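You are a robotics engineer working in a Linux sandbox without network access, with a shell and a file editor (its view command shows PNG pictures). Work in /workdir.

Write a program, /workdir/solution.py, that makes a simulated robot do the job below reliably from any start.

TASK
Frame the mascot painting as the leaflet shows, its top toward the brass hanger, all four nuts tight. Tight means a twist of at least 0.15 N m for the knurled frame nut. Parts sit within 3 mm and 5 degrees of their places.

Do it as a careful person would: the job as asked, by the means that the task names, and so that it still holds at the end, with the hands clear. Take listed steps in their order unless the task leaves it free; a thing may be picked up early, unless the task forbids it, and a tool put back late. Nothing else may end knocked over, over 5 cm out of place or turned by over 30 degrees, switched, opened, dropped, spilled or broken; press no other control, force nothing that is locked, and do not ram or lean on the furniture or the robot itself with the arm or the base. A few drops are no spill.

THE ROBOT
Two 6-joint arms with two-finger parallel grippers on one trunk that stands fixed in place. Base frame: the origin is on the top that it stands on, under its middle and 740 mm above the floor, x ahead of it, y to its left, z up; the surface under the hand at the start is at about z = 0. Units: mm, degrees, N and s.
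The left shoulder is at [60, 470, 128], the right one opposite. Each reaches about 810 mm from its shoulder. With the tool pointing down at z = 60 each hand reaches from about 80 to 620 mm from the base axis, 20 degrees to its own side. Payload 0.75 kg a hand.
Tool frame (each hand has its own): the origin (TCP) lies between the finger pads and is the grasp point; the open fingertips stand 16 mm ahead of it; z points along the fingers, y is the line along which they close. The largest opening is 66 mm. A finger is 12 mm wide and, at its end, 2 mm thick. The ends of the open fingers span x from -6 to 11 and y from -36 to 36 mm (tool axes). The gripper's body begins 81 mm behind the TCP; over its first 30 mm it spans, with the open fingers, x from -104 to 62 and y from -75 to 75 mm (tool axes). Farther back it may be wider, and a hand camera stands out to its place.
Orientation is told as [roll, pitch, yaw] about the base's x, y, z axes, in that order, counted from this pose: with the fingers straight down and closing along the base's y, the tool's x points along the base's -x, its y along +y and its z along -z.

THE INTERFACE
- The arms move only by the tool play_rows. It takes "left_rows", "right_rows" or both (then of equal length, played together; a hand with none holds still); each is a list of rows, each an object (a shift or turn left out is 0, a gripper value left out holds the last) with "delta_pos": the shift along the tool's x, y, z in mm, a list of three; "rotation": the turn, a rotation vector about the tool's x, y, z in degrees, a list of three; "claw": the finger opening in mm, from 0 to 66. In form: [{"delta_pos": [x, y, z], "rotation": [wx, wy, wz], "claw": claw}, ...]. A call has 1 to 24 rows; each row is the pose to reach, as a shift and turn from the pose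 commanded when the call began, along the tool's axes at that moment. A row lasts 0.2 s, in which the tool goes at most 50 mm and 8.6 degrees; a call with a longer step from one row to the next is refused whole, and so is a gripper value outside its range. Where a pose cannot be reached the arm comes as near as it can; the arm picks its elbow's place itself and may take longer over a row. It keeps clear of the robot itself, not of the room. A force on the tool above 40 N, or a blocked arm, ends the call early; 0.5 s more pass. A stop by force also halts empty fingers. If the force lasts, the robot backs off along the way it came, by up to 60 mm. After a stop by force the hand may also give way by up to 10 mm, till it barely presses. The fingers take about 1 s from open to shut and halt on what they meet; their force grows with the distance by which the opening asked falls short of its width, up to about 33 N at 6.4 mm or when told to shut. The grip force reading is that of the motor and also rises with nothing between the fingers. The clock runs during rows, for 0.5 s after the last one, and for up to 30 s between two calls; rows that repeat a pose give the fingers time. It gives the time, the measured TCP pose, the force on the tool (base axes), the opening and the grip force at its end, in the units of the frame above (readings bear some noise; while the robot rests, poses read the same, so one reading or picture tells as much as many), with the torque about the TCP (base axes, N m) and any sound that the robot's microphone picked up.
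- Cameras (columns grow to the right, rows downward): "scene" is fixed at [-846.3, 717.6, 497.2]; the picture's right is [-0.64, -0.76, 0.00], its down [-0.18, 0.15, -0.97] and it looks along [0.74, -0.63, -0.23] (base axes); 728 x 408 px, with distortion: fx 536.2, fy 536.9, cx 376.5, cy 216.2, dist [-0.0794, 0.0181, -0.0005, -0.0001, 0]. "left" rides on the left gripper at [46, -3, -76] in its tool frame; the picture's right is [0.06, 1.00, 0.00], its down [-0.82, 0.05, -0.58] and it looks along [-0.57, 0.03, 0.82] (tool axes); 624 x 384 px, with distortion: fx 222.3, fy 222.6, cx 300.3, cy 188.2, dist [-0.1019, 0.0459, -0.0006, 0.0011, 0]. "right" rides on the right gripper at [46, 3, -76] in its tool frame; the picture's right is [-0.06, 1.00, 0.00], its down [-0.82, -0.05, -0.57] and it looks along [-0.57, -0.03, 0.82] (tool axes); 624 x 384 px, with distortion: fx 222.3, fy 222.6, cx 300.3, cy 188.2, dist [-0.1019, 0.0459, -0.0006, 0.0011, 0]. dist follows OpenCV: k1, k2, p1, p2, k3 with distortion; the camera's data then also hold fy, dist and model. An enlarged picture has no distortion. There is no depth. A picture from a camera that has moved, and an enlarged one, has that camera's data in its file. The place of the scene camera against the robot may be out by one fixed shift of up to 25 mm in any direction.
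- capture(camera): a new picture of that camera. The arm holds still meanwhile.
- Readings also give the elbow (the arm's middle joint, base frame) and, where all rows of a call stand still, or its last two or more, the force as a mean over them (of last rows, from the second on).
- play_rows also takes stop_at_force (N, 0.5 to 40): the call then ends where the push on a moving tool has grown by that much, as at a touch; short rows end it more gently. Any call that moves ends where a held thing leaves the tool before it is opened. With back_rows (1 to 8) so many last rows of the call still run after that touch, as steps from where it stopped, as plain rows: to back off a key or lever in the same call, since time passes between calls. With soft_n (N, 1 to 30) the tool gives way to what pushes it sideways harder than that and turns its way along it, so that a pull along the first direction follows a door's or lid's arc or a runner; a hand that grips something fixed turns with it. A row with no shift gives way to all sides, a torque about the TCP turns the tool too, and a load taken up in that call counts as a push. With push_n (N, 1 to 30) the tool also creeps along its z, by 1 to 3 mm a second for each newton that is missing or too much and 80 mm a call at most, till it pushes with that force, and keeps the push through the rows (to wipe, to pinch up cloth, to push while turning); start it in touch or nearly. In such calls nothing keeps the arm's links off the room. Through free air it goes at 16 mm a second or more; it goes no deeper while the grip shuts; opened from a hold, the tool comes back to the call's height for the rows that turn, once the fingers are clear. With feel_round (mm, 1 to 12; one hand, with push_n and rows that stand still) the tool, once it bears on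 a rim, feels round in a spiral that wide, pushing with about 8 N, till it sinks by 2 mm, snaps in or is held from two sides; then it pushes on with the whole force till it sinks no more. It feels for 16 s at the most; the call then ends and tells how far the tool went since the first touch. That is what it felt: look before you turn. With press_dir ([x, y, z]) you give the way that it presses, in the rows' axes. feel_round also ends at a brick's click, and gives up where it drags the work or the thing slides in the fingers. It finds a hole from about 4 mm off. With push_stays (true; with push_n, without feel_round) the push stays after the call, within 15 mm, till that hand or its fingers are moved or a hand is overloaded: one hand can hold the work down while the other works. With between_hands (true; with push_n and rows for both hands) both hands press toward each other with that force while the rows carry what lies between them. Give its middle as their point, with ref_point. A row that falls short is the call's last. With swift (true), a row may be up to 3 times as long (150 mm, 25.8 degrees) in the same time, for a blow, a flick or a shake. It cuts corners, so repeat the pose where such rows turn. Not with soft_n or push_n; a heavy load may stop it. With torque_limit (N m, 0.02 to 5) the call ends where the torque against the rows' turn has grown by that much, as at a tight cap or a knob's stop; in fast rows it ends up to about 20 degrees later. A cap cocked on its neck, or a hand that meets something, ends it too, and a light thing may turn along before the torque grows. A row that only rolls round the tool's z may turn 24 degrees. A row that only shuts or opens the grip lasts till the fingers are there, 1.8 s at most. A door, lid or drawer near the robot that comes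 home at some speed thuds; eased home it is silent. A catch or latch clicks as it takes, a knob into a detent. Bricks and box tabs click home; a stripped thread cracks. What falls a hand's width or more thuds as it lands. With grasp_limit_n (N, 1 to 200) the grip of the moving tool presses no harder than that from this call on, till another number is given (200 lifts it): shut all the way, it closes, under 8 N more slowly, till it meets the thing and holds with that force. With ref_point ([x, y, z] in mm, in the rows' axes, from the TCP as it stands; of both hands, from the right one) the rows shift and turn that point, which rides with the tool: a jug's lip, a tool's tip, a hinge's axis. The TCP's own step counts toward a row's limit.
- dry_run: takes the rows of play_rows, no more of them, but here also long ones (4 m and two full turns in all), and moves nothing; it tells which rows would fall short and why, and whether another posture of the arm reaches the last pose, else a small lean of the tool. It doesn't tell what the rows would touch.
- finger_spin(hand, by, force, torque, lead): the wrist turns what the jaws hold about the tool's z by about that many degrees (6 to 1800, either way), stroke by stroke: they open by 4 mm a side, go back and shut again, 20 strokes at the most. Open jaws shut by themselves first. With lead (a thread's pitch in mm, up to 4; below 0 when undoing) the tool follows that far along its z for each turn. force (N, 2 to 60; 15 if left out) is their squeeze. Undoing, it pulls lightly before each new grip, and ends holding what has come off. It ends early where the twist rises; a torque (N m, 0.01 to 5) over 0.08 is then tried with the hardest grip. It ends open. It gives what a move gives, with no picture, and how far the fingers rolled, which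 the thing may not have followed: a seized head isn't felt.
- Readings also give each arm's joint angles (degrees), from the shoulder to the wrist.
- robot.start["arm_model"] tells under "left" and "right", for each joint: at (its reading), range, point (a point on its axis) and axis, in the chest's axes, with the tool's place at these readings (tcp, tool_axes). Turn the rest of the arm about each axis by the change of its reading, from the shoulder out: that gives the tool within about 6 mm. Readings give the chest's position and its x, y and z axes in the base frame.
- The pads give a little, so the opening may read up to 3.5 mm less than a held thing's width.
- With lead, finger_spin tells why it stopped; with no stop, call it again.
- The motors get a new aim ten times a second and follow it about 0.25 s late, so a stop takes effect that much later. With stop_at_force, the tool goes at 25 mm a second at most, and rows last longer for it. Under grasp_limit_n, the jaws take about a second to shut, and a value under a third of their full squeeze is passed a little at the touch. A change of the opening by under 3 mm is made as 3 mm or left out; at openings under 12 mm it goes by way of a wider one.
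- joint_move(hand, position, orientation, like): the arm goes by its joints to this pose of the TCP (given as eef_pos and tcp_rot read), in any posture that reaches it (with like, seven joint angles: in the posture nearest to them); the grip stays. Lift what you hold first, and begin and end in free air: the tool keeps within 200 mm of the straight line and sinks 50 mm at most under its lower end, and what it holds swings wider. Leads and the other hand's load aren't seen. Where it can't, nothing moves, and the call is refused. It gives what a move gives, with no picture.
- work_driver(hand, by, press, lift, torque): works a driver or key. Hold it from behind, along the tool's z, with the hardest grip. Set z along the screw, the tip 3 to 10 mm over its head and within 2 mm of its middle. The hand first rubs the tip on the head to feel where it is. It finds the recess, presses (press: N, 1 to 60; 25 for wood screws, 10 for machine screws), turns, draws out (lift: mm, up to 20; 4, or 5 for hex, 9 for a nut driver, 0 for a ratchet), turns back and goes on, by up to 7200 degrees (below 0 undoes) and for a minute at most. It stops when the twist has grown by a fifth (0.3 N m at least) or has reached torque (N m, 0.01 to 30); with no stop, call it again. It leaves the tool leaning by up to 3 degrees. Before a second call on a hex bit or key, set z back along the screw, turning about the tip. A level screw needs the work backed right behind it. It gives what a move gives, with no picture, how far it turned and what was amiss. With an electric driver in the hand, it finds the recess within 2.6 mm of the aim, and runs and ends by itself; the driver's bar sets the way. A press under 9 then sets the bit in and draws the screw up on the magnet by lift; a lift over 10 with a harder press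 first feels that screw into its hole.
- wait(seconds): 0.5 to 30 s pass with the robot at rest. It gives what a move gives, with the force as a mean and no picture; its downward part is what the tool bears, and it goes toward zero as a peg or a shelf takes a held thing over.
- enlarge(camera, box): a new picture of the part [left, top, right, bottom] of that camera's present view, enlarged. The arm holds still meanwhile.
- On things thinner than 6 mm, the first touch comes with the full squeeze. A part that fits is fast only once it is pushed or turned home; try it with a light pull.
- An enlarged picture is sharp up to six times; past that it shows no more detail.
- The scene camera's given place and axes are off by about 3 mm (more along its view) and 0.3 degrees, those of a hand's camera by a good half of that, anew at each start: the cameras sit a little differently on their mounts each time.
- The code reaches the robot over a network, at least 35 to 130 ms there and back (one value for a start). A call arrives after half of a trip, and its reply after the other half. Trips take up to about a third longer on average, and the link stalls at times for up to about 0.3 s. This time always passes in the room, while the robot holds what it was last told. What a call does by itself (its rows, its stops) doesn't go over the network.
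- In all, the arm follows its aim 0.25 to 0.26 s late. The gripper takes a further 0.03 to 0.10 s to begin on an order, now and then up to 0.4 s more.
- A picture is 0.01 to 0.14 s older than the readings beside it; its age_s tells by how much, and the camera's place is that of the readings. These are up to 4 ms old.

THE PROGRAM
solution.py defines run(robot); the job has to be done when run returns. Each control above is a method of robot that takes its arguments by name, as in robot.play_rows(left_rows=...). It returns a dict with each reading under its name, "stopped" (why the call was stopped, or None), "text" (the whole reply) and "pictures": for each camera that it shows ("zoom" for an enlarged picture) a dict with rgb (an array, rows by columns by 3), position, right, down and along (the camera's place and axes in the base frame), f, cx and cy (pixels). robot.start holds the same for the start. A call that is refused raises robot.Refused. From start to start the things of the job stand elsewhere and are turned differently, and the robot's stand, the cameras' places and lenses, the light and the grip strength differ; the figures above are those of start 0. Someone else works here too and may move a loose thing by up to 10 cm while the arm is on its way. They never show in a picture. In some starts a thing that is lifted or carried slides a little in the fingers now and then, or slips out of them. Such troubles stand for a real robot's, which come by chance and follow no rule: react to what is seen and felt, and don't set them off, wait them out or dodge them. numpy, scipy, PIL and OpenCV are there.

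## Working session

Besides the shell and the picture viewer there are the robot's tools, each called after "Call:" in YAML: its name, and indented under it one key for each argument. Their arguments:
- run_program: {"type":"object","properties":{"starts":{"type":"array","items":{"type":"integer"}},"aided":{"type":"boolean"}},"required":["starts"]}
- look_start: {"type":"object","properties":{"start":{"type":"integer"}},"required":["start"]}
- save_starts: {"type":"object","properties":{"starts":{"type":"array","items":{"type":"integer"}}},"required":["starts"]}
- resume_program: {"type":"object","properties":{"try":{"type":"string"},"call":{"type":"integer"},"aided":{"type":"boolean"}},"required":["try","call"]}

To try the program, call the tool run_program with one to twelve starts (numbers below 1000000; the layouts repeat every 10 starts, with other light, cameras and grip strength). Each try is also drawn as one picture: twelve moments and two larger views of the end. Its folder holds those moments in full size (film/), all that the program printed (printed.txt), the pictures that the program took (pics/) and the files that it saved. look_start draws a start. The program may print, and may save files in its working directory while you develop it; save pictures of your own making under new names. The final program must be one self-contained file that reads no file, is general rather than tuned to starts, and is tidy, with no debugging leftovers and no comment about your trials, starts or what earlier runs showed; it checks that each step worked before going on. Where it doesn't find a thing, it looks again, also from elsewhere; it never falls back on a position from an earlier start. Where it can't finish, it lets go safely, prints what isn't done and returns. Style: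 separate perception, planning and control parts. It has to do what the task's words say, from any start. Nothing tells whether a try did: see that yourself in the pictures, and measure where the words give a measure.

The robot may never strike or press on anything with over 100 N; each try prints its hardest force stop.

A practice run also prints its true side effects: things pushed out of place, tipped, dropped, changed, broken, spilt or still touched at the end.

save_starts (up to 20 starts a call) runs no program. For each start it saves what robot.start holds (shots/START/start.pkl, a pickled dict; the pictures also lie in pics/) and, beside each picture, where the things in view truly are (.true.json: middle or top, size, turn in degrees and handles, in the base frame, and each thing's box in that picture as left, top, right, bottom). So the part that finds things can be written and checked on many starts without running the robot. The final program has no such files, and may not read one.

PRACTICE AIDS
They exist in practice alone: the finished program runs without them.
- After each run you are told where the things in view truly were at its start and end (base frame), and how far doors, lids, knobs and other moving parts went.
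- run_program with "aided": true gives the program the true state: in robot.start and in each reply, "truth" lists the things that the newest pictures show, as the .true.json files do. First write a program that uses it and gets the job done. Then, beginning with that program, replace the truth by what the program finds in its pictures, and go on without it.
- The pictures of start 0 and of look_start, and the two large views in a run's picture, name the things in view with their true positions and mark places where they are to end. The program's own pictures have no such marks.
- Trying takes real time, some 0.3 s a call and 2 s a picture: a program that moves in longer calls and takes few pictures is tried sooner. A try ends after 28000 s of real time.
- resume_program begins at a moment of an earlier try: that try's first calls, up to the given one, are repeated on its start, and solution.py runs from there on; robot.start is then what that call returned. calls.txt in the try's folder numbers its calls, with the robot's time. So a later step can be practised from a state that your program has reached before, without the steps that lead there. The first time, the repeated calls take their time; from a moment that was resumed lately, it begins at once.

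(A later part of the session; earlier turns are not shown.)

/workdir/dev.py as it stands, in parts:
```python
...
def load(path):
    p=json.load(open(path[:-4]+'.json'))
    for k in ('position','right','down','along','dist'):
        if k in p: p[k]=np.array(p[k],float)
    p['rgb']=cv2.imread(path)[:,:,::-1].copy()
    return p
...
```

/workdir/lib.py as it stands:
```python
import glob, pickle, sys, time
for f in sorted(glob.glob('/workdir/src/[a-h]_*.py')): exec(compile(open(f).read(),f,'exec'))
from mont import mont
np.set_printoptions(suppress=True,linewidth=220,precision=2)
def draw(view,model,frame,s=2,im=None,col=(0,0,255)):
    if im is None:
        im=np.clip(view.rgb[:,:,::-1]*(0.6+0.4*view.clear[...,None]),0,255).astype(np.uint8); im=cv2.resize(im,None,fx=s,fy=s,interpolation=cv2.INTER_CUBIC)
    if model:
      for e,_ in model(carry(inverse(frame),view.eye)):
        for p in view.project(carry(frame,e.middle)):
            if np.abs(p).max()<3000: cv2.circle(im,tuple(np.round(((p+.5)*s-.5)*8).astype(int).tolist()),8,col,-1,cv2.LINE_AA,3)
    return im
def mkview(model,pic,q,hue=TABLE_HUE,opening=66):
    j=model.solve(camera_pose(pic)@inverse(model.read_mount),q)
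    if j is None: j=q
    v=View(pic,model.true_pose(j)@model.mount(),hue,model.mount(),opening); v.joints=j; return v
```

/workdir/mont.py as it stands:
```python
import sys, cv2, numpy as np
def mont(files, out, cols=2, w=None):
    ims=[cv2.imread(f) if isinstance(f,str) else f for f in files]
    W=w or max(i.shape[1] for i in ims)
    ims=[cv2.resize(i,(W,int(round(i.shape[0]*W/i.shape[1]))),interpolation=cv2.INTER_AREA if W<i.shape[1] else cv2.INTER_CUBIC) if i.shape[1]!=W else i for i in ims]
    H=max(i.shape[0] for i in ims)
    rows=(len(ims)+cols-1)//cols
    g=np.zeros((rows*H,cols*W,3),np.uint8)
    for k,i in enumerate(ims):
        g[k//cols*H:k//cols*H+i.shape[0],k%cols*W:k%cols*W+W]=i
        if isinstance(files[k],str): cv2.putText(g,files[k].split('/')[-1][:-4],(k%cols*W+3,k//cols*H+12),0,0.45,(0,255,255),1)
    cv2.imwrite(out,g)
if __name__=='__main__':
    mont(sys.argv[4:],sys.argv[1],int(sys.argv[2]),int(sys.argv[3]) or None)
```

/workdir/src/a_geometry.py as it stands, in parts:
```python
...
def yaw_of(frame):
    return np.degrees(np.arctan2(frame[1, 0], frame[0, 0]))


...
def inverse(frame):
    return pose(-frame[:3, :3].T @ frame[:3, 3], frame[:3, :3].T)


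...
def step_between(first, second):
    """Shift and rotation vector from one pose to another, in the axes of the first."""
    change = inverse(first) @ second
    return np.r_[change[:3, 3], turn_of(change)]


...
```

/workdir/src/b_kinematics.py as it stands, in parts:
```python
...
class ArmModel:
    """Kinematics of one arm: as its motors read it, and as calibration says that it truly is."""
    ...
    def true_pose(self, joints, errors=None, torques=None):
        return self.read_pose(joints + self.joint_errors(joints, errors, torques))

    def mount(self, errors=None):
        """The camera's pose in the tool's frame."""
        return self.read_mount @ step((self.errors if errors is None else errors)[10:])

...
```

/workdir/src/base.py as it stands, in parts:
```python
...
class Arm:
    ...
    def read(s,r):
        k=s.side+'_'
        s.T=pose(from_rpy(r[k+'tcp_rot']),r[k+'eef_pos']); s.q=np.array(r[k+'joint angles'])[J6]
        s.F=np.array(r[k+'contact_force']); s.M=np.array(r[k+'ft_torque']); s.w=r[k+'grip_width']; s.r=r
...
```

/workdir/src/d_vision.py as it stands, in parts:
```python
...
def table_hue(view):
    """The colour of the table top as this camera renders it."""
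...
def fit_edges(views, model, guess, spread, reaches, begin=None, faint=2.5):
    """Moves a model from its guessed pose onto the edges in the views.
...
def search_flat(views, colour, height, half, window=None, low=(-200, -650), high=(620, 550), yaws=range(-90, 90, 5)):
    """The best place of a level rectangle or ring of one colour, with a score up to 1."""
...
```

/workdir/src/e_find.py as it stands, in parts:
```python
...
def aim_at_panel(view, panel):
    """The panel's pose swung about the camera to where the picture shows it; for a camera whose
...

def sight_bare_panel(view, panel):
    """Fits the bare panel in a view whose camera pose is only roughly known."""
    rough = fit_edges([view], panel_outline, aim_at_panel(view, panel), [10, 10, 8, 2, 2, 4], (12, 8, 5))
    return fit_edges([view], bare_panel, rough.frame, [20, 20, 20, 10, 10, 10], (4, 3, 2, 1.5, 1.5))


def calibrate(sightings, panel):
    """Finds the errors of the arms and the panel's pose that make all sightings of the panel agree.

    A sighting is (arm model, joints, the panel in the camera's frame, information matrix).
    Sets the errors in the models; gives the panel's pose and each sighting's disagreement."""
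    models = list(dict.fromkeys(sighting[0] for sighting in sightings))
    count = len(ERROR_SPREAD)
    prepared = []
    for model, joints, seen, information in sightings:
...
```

View /workdir/pics/m.png

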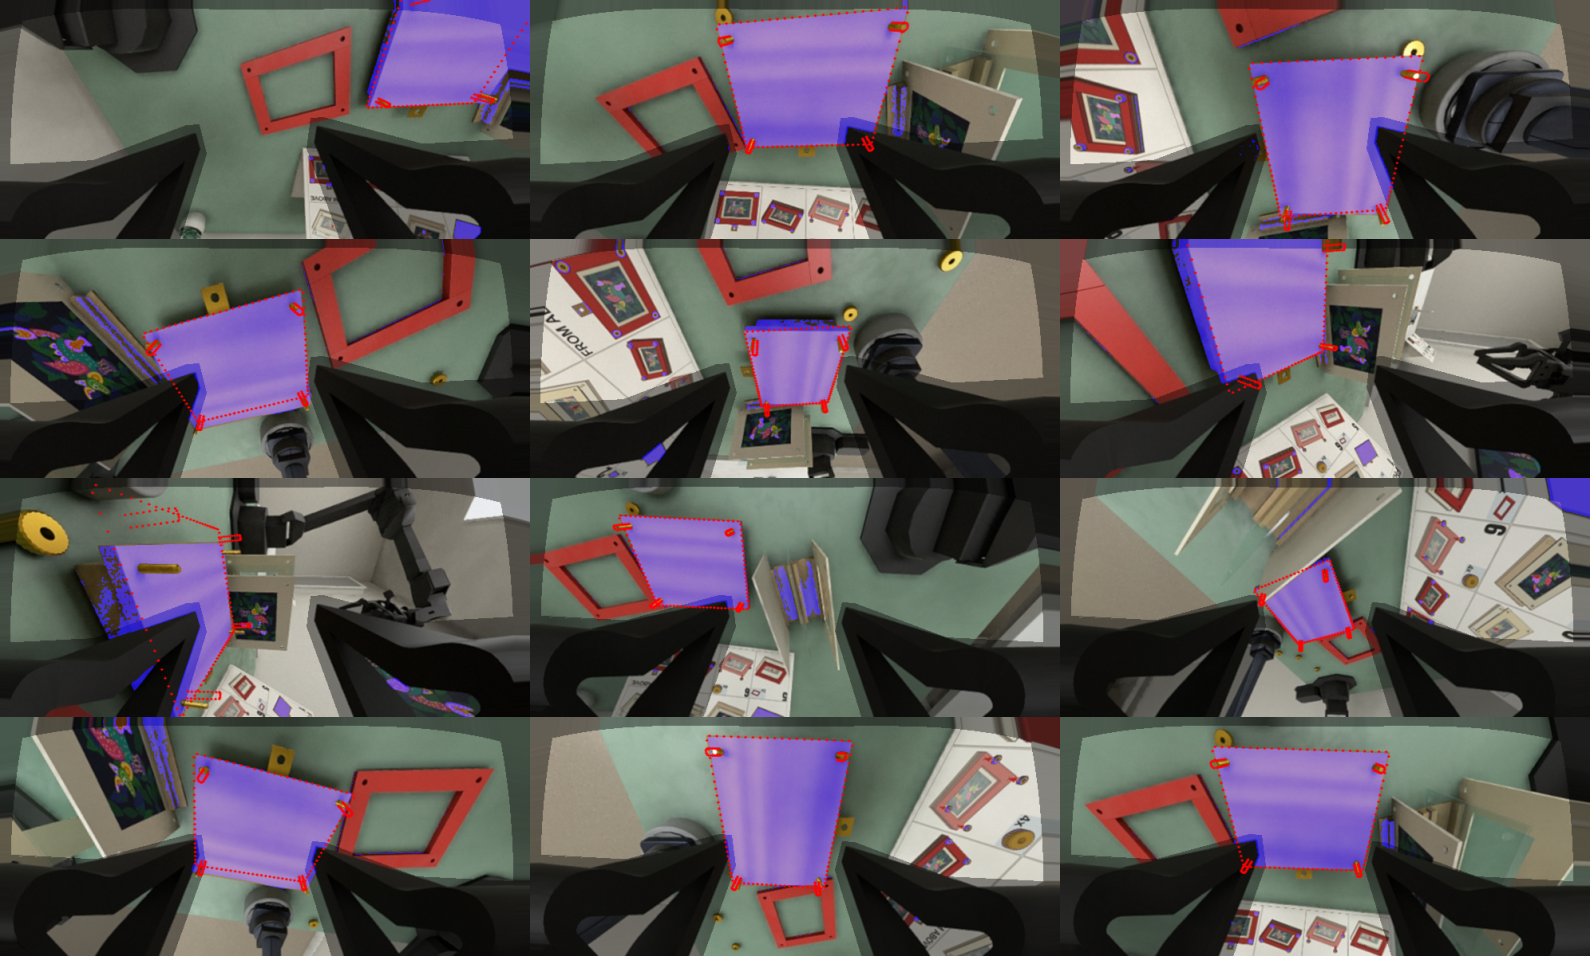

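```bash
cd /workdir; python3 - <<'EOF'
s=open('src/e_find.py').read()
a=s.index('def sight_bare_panel'); b=s.index('def calibrate')
s=s[:a]+'''def sight_bare_panel(view, panel):
    """Fits the bare panel in a view whose camera pose may be known only roughly."""
    loose = [25, 25, 25, 6, 6, 6]
    rough = fit_edges([view], panel_outline, aim_at_panel(view, panel), loose, (20, 14, 10, 6))
    fits = [fit_edges([view], bare_panel, guess, loose, (5, 4, 3, 2, 1.5, 1.5)) for guess in (rough.frame, panel)]
    return max(fits, key=lambda fit: fit.matched)


'''+s[b:]
open('src/e_find.py','w').write(s)
EOF
cat > t2.py <<'EOF'
exec(open('lib.py').read())
ims=[];res={}
for s in range(10):
    st,log,truth=pickle.load(open(f'runs/008_start{s}/log.pkl','rb')); caps=[e for e in log if e[0]=='cap']
    M={k:ArmModel(st,k) for k in ('left','right')}; t0=time.time()
    hue={'right':table_hue(mkview(M['right'],caps[1][4],caps[1][3])),'left':table_hue(mkview(M['left'],caps[9][4],caps[9][3]))}
    V=[mkview(M[e[1]],e[4],e[3],hue[e[1]]) for e in caps]
    sc,P=search_flat([V[3]],'panel',46,HALF)
    for it,idx in enumerate([(3,4,5,12,13,14),(3,4,5,6,9,12,13,14),(3,4,5,6,7,8,9,11,12,13,14)]):
        S=[];Q=[];D=[]
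        for i in idx:
            e,v=caps[i],V[i]; m=M[e[1]]; v.camera=m.true_pose(v.joints)@m.mount()
            f=sight_bare_panel(v,P); S.append((m,v.joints,inverse(v.camera)@f.frame,f.information)); Q.append(f.quality); D.append(step_between(P,f.frame))
            if it==2 and s==int(sys.argv[1]): ims.append(draw(v,bare_panel,f.frame,1))
        P,sz=calibrate(S,P)
    print(s,P[:2,3],yaw_of(P).round(2),'t %.1f'%(time.time()-t0),'q',np.array(Q),'pred side',D[5]); print('   d',sz.round(1))
    for k in M: print('   ',k[0],M[k].errors)
    res[s]=([(('left' if m is M['left'] else 'right'),)+tuple(r) for m,*r in S],{k:M[k].errors for k in M},P,hue)
pickle.dump(res,open('cal10.pkl','wb'))
mont(ims,'pics/m.png',3,530)
EOF
python3 t2.py 2
```

```text
0 [150.99 -51.56] -0.59 t 4.2 q [0.81 0.8  0.83 0.8  0.91 0.8  0.84 0.81 0.75 0.73 0.82] pred side [ 3.88  0.99  0.44  0.1   0.22 -0.22]
   d [1.  1.7 1.6 2.3 1.6 1.4 1.7 1.6 1.1 0.9 0.8]
    l [ 0.04  0.05  0.48  1.58  1.49 -2.15  0.01 -0.06 -0.08 -0.03 -0.84 -1.24 -0.34 -0.02 -0.09  0.01]
    r [-0.58 -1.73  0.55  1.47  2.72  3.68  0.14  0.1   0.23  0.16  0.31  0.48 -1.82 -0.17  0.25  0.23]
1 [159.92  49.81] 0.64 t 4.2 q [0.75 0.74 0.83 0.79 0.89 0.77 0.82 0.58 0.74 0.78 0.84] pred side [ 0.67 -0.32  0.44 -0.24  0.36  0.08]
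   d [ 2.1  0.8  1.9  1.7  0.7  0.8  1.2 26.8  0.8  0.9  1.3]
    l [-0.59 -0.08  0.51 -0.3   1.11  1.84  0.03 -0.04  0.    0.02  1.27  0.24  1.28 -0.21  0.07 -0.04]
    r [ 1.34 -0.16 -0.34 -1.86 -1.06 -0.72  0.04  0.03  0.16  0.16 -0.08 -0.77 -0.73  0.12  0.27  0.18]
2 [163.72 -52.89] -0.97 t 4.1 q [0.78 0.82 0.78 0.77 0.87 0.8  0.74 0.77 0.78 0.73 0.84] pred side [-0.86  1.19  1.78 -0.2   0.6   0.6 ]
   d [2.1 0.9 1.5 1.6 0.4 1.4 1.2 2.2 1.5 1.  1.7]
    l [ 0.57  0.22  0.53  0.66 -2.15 -0.15  0.04 -0.07  0.01 -0.18  0.65 -0.82  2.17  0.08  0.01 -0.01]
    r [-1.24 -0.85  1.01  0.8  -0.17 -1.6   0.07  0.03  0.06  0.08 -0.24  0.14 -1.57 -0.05  0.18  0.1 ]
3 [161.22  44.76] 0.45 t 4.1 q [0.81 0.75 0.78 0.79 0.94 0.64 0.84 0.8  0.83 0.78 0.84] pred side [-2.93 -2.96 -4.5  -0.98  0.02  0.87]
   d [1.9 1.5 3.5 2.3 2.  3.9 2.7 3.3 2.3 1.2 1.1]
    l [-2.47 -1.31  0.55  6.97 -0.53  0.3   0.04  0.09  0.26  0.1   1.08 -0.53 -0.1  -0.31 -0.06 -0.09]
    r [ 1.49 -0.27  0.83 -4.17 -1.28 -3.79  0.06 -0.1  -0.08 -0.18  0.58 -1.8   2.17 -0.04  0.13 -0.01]
4 [157.12  52.03] -0.54 t 4.2 q [0.77 0.77 0.73 0.72 0.86 0.77 0.72 0.67 0.77 0.81 0.83] pred side [ 0.18 -1.7  -2.49 -0.32  0.03 -0.27]
   d [0.8 0.9 1.4 1.6 1.2 1.  1.7 4.6 1.3 0.7 0.8]
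    l [ 3.22  1.43 -0.64 -7.94 -0.15  0.66 -0.06 -0.05  0.03 -0.11  0.64  0.37  1.18 -0.04  0.17  0.08]
    r [-0.65  0.61 -0.25  0.53  1.95  0.79 -0.02  0.03 -0.09 -0.01  0.91  0.1   0.79 -0.02  0.19  0.11]
5 [165.35  46.46] -1.01 t 4.3 q [0.78 0.81 0.79 0.77 0.72 0.74 0.72 0.68 0.77 0.76 0.82] pred side [ 3.31 -5.38 -3.82 -0.88  0.44 -0.29]
   d [ 3.4  1.7  1.8  1.8 20.3  1.5  2.6  1.9  1.   0.9  1.4]
    l [ 1.44  0.72 -0.46 -1.92 -2.8  -1.27 -0.04  0.01 -0.09 -0.03  0.14 -0.03  1.13  0.1   0.09  0.09]
    r [ 0.35  0.72 -0.43 -4.05  0.87  0.33 -0.04  0.07  0.19 -0.24 -0.44 -2.12  0.28 -0.12  0.09  0.09]
6 [163.75 -52.95] -0.61 t 4.2 q [0.81 0.78 0.8  0.77 0.85 0.79 0.8  0.79 0.78 0.79 0.81] pred side [-1.19 -2.62 -2.16 -0.62  0.69  0.09]
   d [0.9 1.3 1.1 1.  1.1 1.4 0.9 3.3 2.2 1.  1.2]
    l [-1.44 -0.82  0.52  6.17 -2.08  4.31  0.04 -0.04  0.45 -0.03  0.65  1.    2.1  -0.18  0.04 -0.08]
    r [-0.96 -1.44  0.33  1.93 -1.05 -1.24  0.13  0.2   0.33  0.24 -1.55  0.78  1.91 -0.07  0.21  0.19]
7 [164.3  -52.18] 0.31 t 4.4 q [0.8  0.78 0.77 0.8  0.92 0.61 0.89 0.78 0.74 0.75 0.78] pred side [-2.84 -8.7  -1.54 -1.57  2.57  0.3 ]
   d [ 2.2  1.4  1.1  2.4  1.8 13.1  2.3  1.6  0.9  1.2  1.1]
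    l [-0.81  0.71 -0.32  1.29  0.19 -1.78 -0.03 -0.03 -0.07  0.09  0.41 -0.23 -0.61 -0.16 -0.11 -0.06]
    r [ 1.65  0.96 -1.09 -4.79 -0.89 -2.6   0.01  0.1   0.1  -0.02 -2.08 -2.21  2.69 -0.01 -0.1  -0.03]
8 [153.17  52.01] 1.05 t 4.4 q [0.8  0.71 0.81 0.74 0.9  0.75 0.79 0.73 0.73 0.82 0.78] pred side [ 5.21 -1.48 -1.81 -0.5  -0.76 -1.07]
   d [ 1.7  2.6  2.4  1.   1.   1.1 16.7  2.   0.6  1.5  1.3]
    l [ 1.38  0.01  0.36 -1.37  0.34  0.56 -0.03  0.06  0.15  0.12  2.07 -1.04  0.1   0.01  0.02 -0.09]
    r [ 0.95 -0.39  0.33  0.59 -1.19  2.53  0.    0.    0.2  -0.21  0.33 -0.38  0.01 -0.05  0.29  0.24]
9 [161.9  -51.06] -0.4 t 4.2 q [0.77 0.8  0.77 0.75 0.8  0.66 0.81 0.7  0.67 0.74 0.81] pred side [-0.3   0.54  0.87  0.4  -0.71  0.65]
   d [0.6 1.6 0.9 1.4 1.7 5.7 1.1 1.2 0.5 0.8 0.5]
    l [ 0.17  0.63  0.05 -0.3  -0.4  -0.87 -0.02 -0.02 -0.09 -0.06  0.55 -0.5   0.86 -0.06  0.07  0.04]
    r [ 0.43  0.19 -0.02 -1.93 -0.65 -4.54  0.    0.11  0.04  0.12  0.04 -1.7  -2.57 -0.01  0.14  0.01]
```

```bash
cd /workdir && ls && ls src && wc -l src/*.py && cat src/a_geometry.py src/b_kinematics.py src/c_parts.py
```

```text
a2.py
c1.py
cal1.py
cal10.pkl
dev.py
k1.py
last.sh
lib.py
mont.py
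pics
runs
shots
solution.py
src
start0
t1.py
t2.py
t3.py
a_geometry.py
b_kinematics.py
base.py
c_parts.py
d_vision.py
e1.py
e2.py
e3.py
e4.py
e_find.py
x.py
   99 src/a_geometry.py
   87 src/b_kinematics.py
   77 src/base.py
   40 src/c_parts.py
  287 src/d_vision.py
   24 src/e1.py
   28 src/e2.py
   21 src/e3.py
   24 src/e4.py
   87 src/e_find.py
   27 src/x.py
  801 total
"""Frames the mascot painting: painting, mount, pane and frame go over the four studs of the back
panel in the leaflet's order, and the four knurled nuts are screwed down on them.

Units are mm, degrees, N and s. A pose is a 4 x 4 matrix in the base frame.
"""
import cv2
import numpy as np
from scipy.ndimage import gaussian_filter1d
from scipy.optimize import least_squares
from scipy.spatial.transform import Rotation

# ======================================================================================
# Geometry
# ======================================================================================

X_AXIS, Y_AXIS, UP = np.eye(3)
TOOL_DOWN = np.diag([-1.0, 1.0, -1.0])


class Failure(Exception):
    """A step of the job can't be done."""


def unit(v):
    v = np.asarray(v, float)
    return v / np.maximum(np.linalg.norm(v, axis=-1, keepdims=True), 1e-12)


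def turn(vector):
    """Rotation matrix of a rotation vector."""
    return cv2.Rodrigues(np.radians(np.asarray(vector, float)))[0]


def turn_of(matrix):
    """Rotation vector of a rotation matrix or a pose."""
    return Rotation.from_matrix(matrix[:3, :3]).as_rotvec(degrees=True)


def pose(place=(0, 0, 0), rotation=None):
    result = np.eye(4)
    result[:3, 3] = place
    if rotation is not None:
        result[:3, :3] = rotation
    return result


def flat_pose(place, yaw):
    return pose(place, turn([0, 0, yaw]))


def yaw_of(frame):
    return np.degrees(np.arctan2(frame[1, 0], frame[0, 0]))


def angle_between(a, b):
    return np.degrees(np.arccos(np.clip(unit(a) @ unit(b), -1, 1)))


def inverse(frame):
    return pose(-frame[:3, :3].T @ frame[:3, 3], frame[:3, :3].T)


def carry(frame, points):
    """Points given in a frame, in the frame's parent."""
    return np.asarray(points, float) @ frame[:3, :3].T + frame[:3, 3]


def shifted(frame, shift):
    """The pose moved along the base's axes."""
    return pose(frame[:3, 3] + shift, frame[:3, :3])


def step(six):
    """Pose made of a shift and a rotation vector."""
    return pose(six[:3], turn(six[3:]))


def step_between(first, second):
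    """Shift and rotation vector from one pose to another, in the axes of the first."""
    change = inverse(first) @ second
    return np.r_[change[:3, 3], turn_of(change)]


def tool_pose(place, pointing, side):
    """Tool at a place, its z along `pointing` and its x (the camera's side) toward `side`."""
    z = unit(pointing)
    y = unit(np.cross(z, side))
    return pose(place, np.stack([np.cross(y, z), y, z], 1))


def down_pose(place, yaw=0.0, pitch=0.0):
    return pose(place, turn([0, 0, yaw]) @ turn([0, pitch, 0]) @ TOOL_DOWN)


def rectangle(half, z=0.0):
    return np.array([[-half[0], -half[1], z], [half[0], -half[1], z],
                     [half[0], half[1], z], [-half[0], half[1], z]], float)


# ======================================================================================
# Arm model
# ======================================================================================

JOINTS = [0, 1, 3, 4, 5, 6]
# Spread of what calibration finds: joint offsets, give of joints 2 to 5 under weight
# (degrees per N m) and the camera's shift and turn on its mount.
ERROR_SPREAD = np.r_[1.5, 1.5, 1.5, 3, 3, 2, 0.2, 0.3, 0.5, 0.5, 1.2, 1.2, 1.5, 0.25, 0.25, 0.25]
ERROR_MEAN = np.zeros(16)
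JOINT_PLAY = np.array([0.06, 0.04, 0.04, 0.1, 0.1, 0.1])


class ArmModel:
    """Kinematics of one arm: as its motors read it, and as calibration says that it truly is."""

    def __init__(self, start, side):
        model = start["arm_model"][side]
        chest = pose(start["chest position"], Rotation.from_matrix(np.transpose(start["chest axes"])).as_matrix())
        axes = Rotation.from_matrix(np.transpose(model["tool_axes"])).as_matrix()
        self.rest = np.array(model["at"])[JOINTS]
        self.limits = np.array(model["range"])[JOINTS]
        self.points = carry(chest, np.array(model["point"])[JOINTS])
        self.axes = unit(np.array(model["axis"])[JOINTS]) @ chest[:3, :3].T
        self.tool = chest @ pose(model["tcp"], axes)
        self.read_mount = inverse(self.tool) @ camera_pose(start["pictures"][side])
        self.errors = np.zeros(len(ERROR_SPREAD))

    def chain(self, joints):
        """The tool's pose, and a point on each joint's axis with the axis' direction."""
        frame, points, axes = np.eye(4), np.empty((6, 3)), np.empty((6, 3))
        for i in range(6):
            points[i] = frame[:3, :3] @ self.points[i] + frame[:3, 3]
            axes[i] = frame[:3, :3] @ self.axes[i]
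            rotation = turn(self.axes[i] * (joints[i] - self.rest[i]))
            frame = frame @ pose(self.points[i] - rotation @ self.points[i], rotation)
        return frame @ self.tool, points, axes

    def read_pose(self, joints):
        return self.chain(joints)[0]

    def solve(self, goal, near):
        """Joint angles near the given ones that put the tool at the goal, or None."""
        joints = np.array(near, float)
        for _ in range(50):
            tool, points, axes = self.chain(joints)
            miss = np.r_[goal[:3, 3] - tool[:3, 3], 3 * turn_of(goal[:3, :3] @ tool[:3, :3].T)]
            if np.abs(miss).max() < 2e-3:
                return joints
            slope = np.vstack([np.radians(np.cross(axes, tool[:3, 3] - points)).T, 3 * axes.T])
            change = np.linalg.solve(slope.T @ slope + 1e-3 * np.eye(6), slope.T @ miss)
            joints += change * min(1.0, 15 / np.abs(change).max())
        return None

    def weight_torques(self, joints):
        """Rough torque of the arm's own weight on joints 2 to 5."""
        tool, points, axes = self.chain(joints)
        weights = [(points[2], 7.0, 2), (points[3], 6.0, 3), (carry(tool, [0, 0, -110]), 8.0, 5)]
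        return np.array([sum(axes[j] @ np.cross(at - points[j], -force * UP)
                             for at, force, beyond in weights if j < beyond) for j in range(1, 5)]) / 1000

    def joint_errors(self, joints, errors=None, torques=None):
        errors = self.errors if errors is None else errors
        torques = self.weight_torques(joints) if torques is None else torques
        return errors[:6] + np.r_[0, errors[6:10] * torques, 0]

    def true_pose(self, joints, errors=None, torques=None):
        return self.read_pose(joints + self.joint_errors(joints, errors, torques))

    def mount(self, errors=None):
        """The camera's pose in the tool's frame."""
        return self.read_mount @ step((self.errors if errors is None else errors)[10:])

    def joints_for(self, goal, near):
        """The readings at which the tool is truly at the goal, or None if it can't be."""
        true = self.solve(goal, near)
        if true is None:
            return None
        joints = true - self.joint_errors(true - self.errors[:6])
        inside = (joints > self.limits[:, 0] + 1) & (joints < self.limits[:, 1] - 1)
        return joints if inside.all() else None


def camera_pose(picture):
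    axes = np.stack([picture["right"], picture["down"], picture["along"]], 1)
    return pose(picture["position"], Rotation.from_matrix(axes).as_matrix())


# ======================================================================================
# The parts
# ======================================================================================
# A part's frame has its origin in its middle, x toward its top, y to its left, z out of its face.

HALF = np.array([80.0, 100.0])
HOLES = rectangle((66.0, 86.0))
HOLE_RADIUS, STUD_RADIUS = 4.0, 3.0
PANEL_TOP, STUD_TOP = 48.0, 81.0
NUT_RADIUS, NUT_HEIGHT, NUT_BORE = 11.0, 13.0, 3.3
STAND_HALF, STAND_FLOOR, STAND_TOP = 70.0, 6.0, 26.0
SLOTS = (-48.0, 0.0, 48.0)
RAIL_FROM, RAIL_TO = 2.0, 10.0


class Plate:
    """A flat part: its thickness, its colour class, and half the size of its window or picture."""

    def __init__(self, name, thickness, colour, window=None, picture=None):
        self.name, self.thickness, self.colour = name, thickness, colour
        self.window, self.picture = window, picture


PANEL = Plate("back panel", 8.0, "panel")
PAINTING = Plate("painting", 3.0, "pale", picture=(48.0, 64.0))
MOUNT = Plate("mount", 2.0, "pale", window=(44.0, 60.0))
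PANE = Plate("pane", 3.0, None)
FRAME = Plate("frame", 12.0, "red", window=(52.0, 72.0))
SHEETS = (PAINTING, MOUNT, PANE)
LAYERS = SHEETS + (FRAME,)


def seat_height(part):
    """Height of a layer's underside in the finished stack."""
    return PANEL_TOP + sum(layer.thickness for layer in LAYERS[:LAYERS.index(part)])


STACK_TOP = seat_height(FRAME) + FRAME.thickness
```

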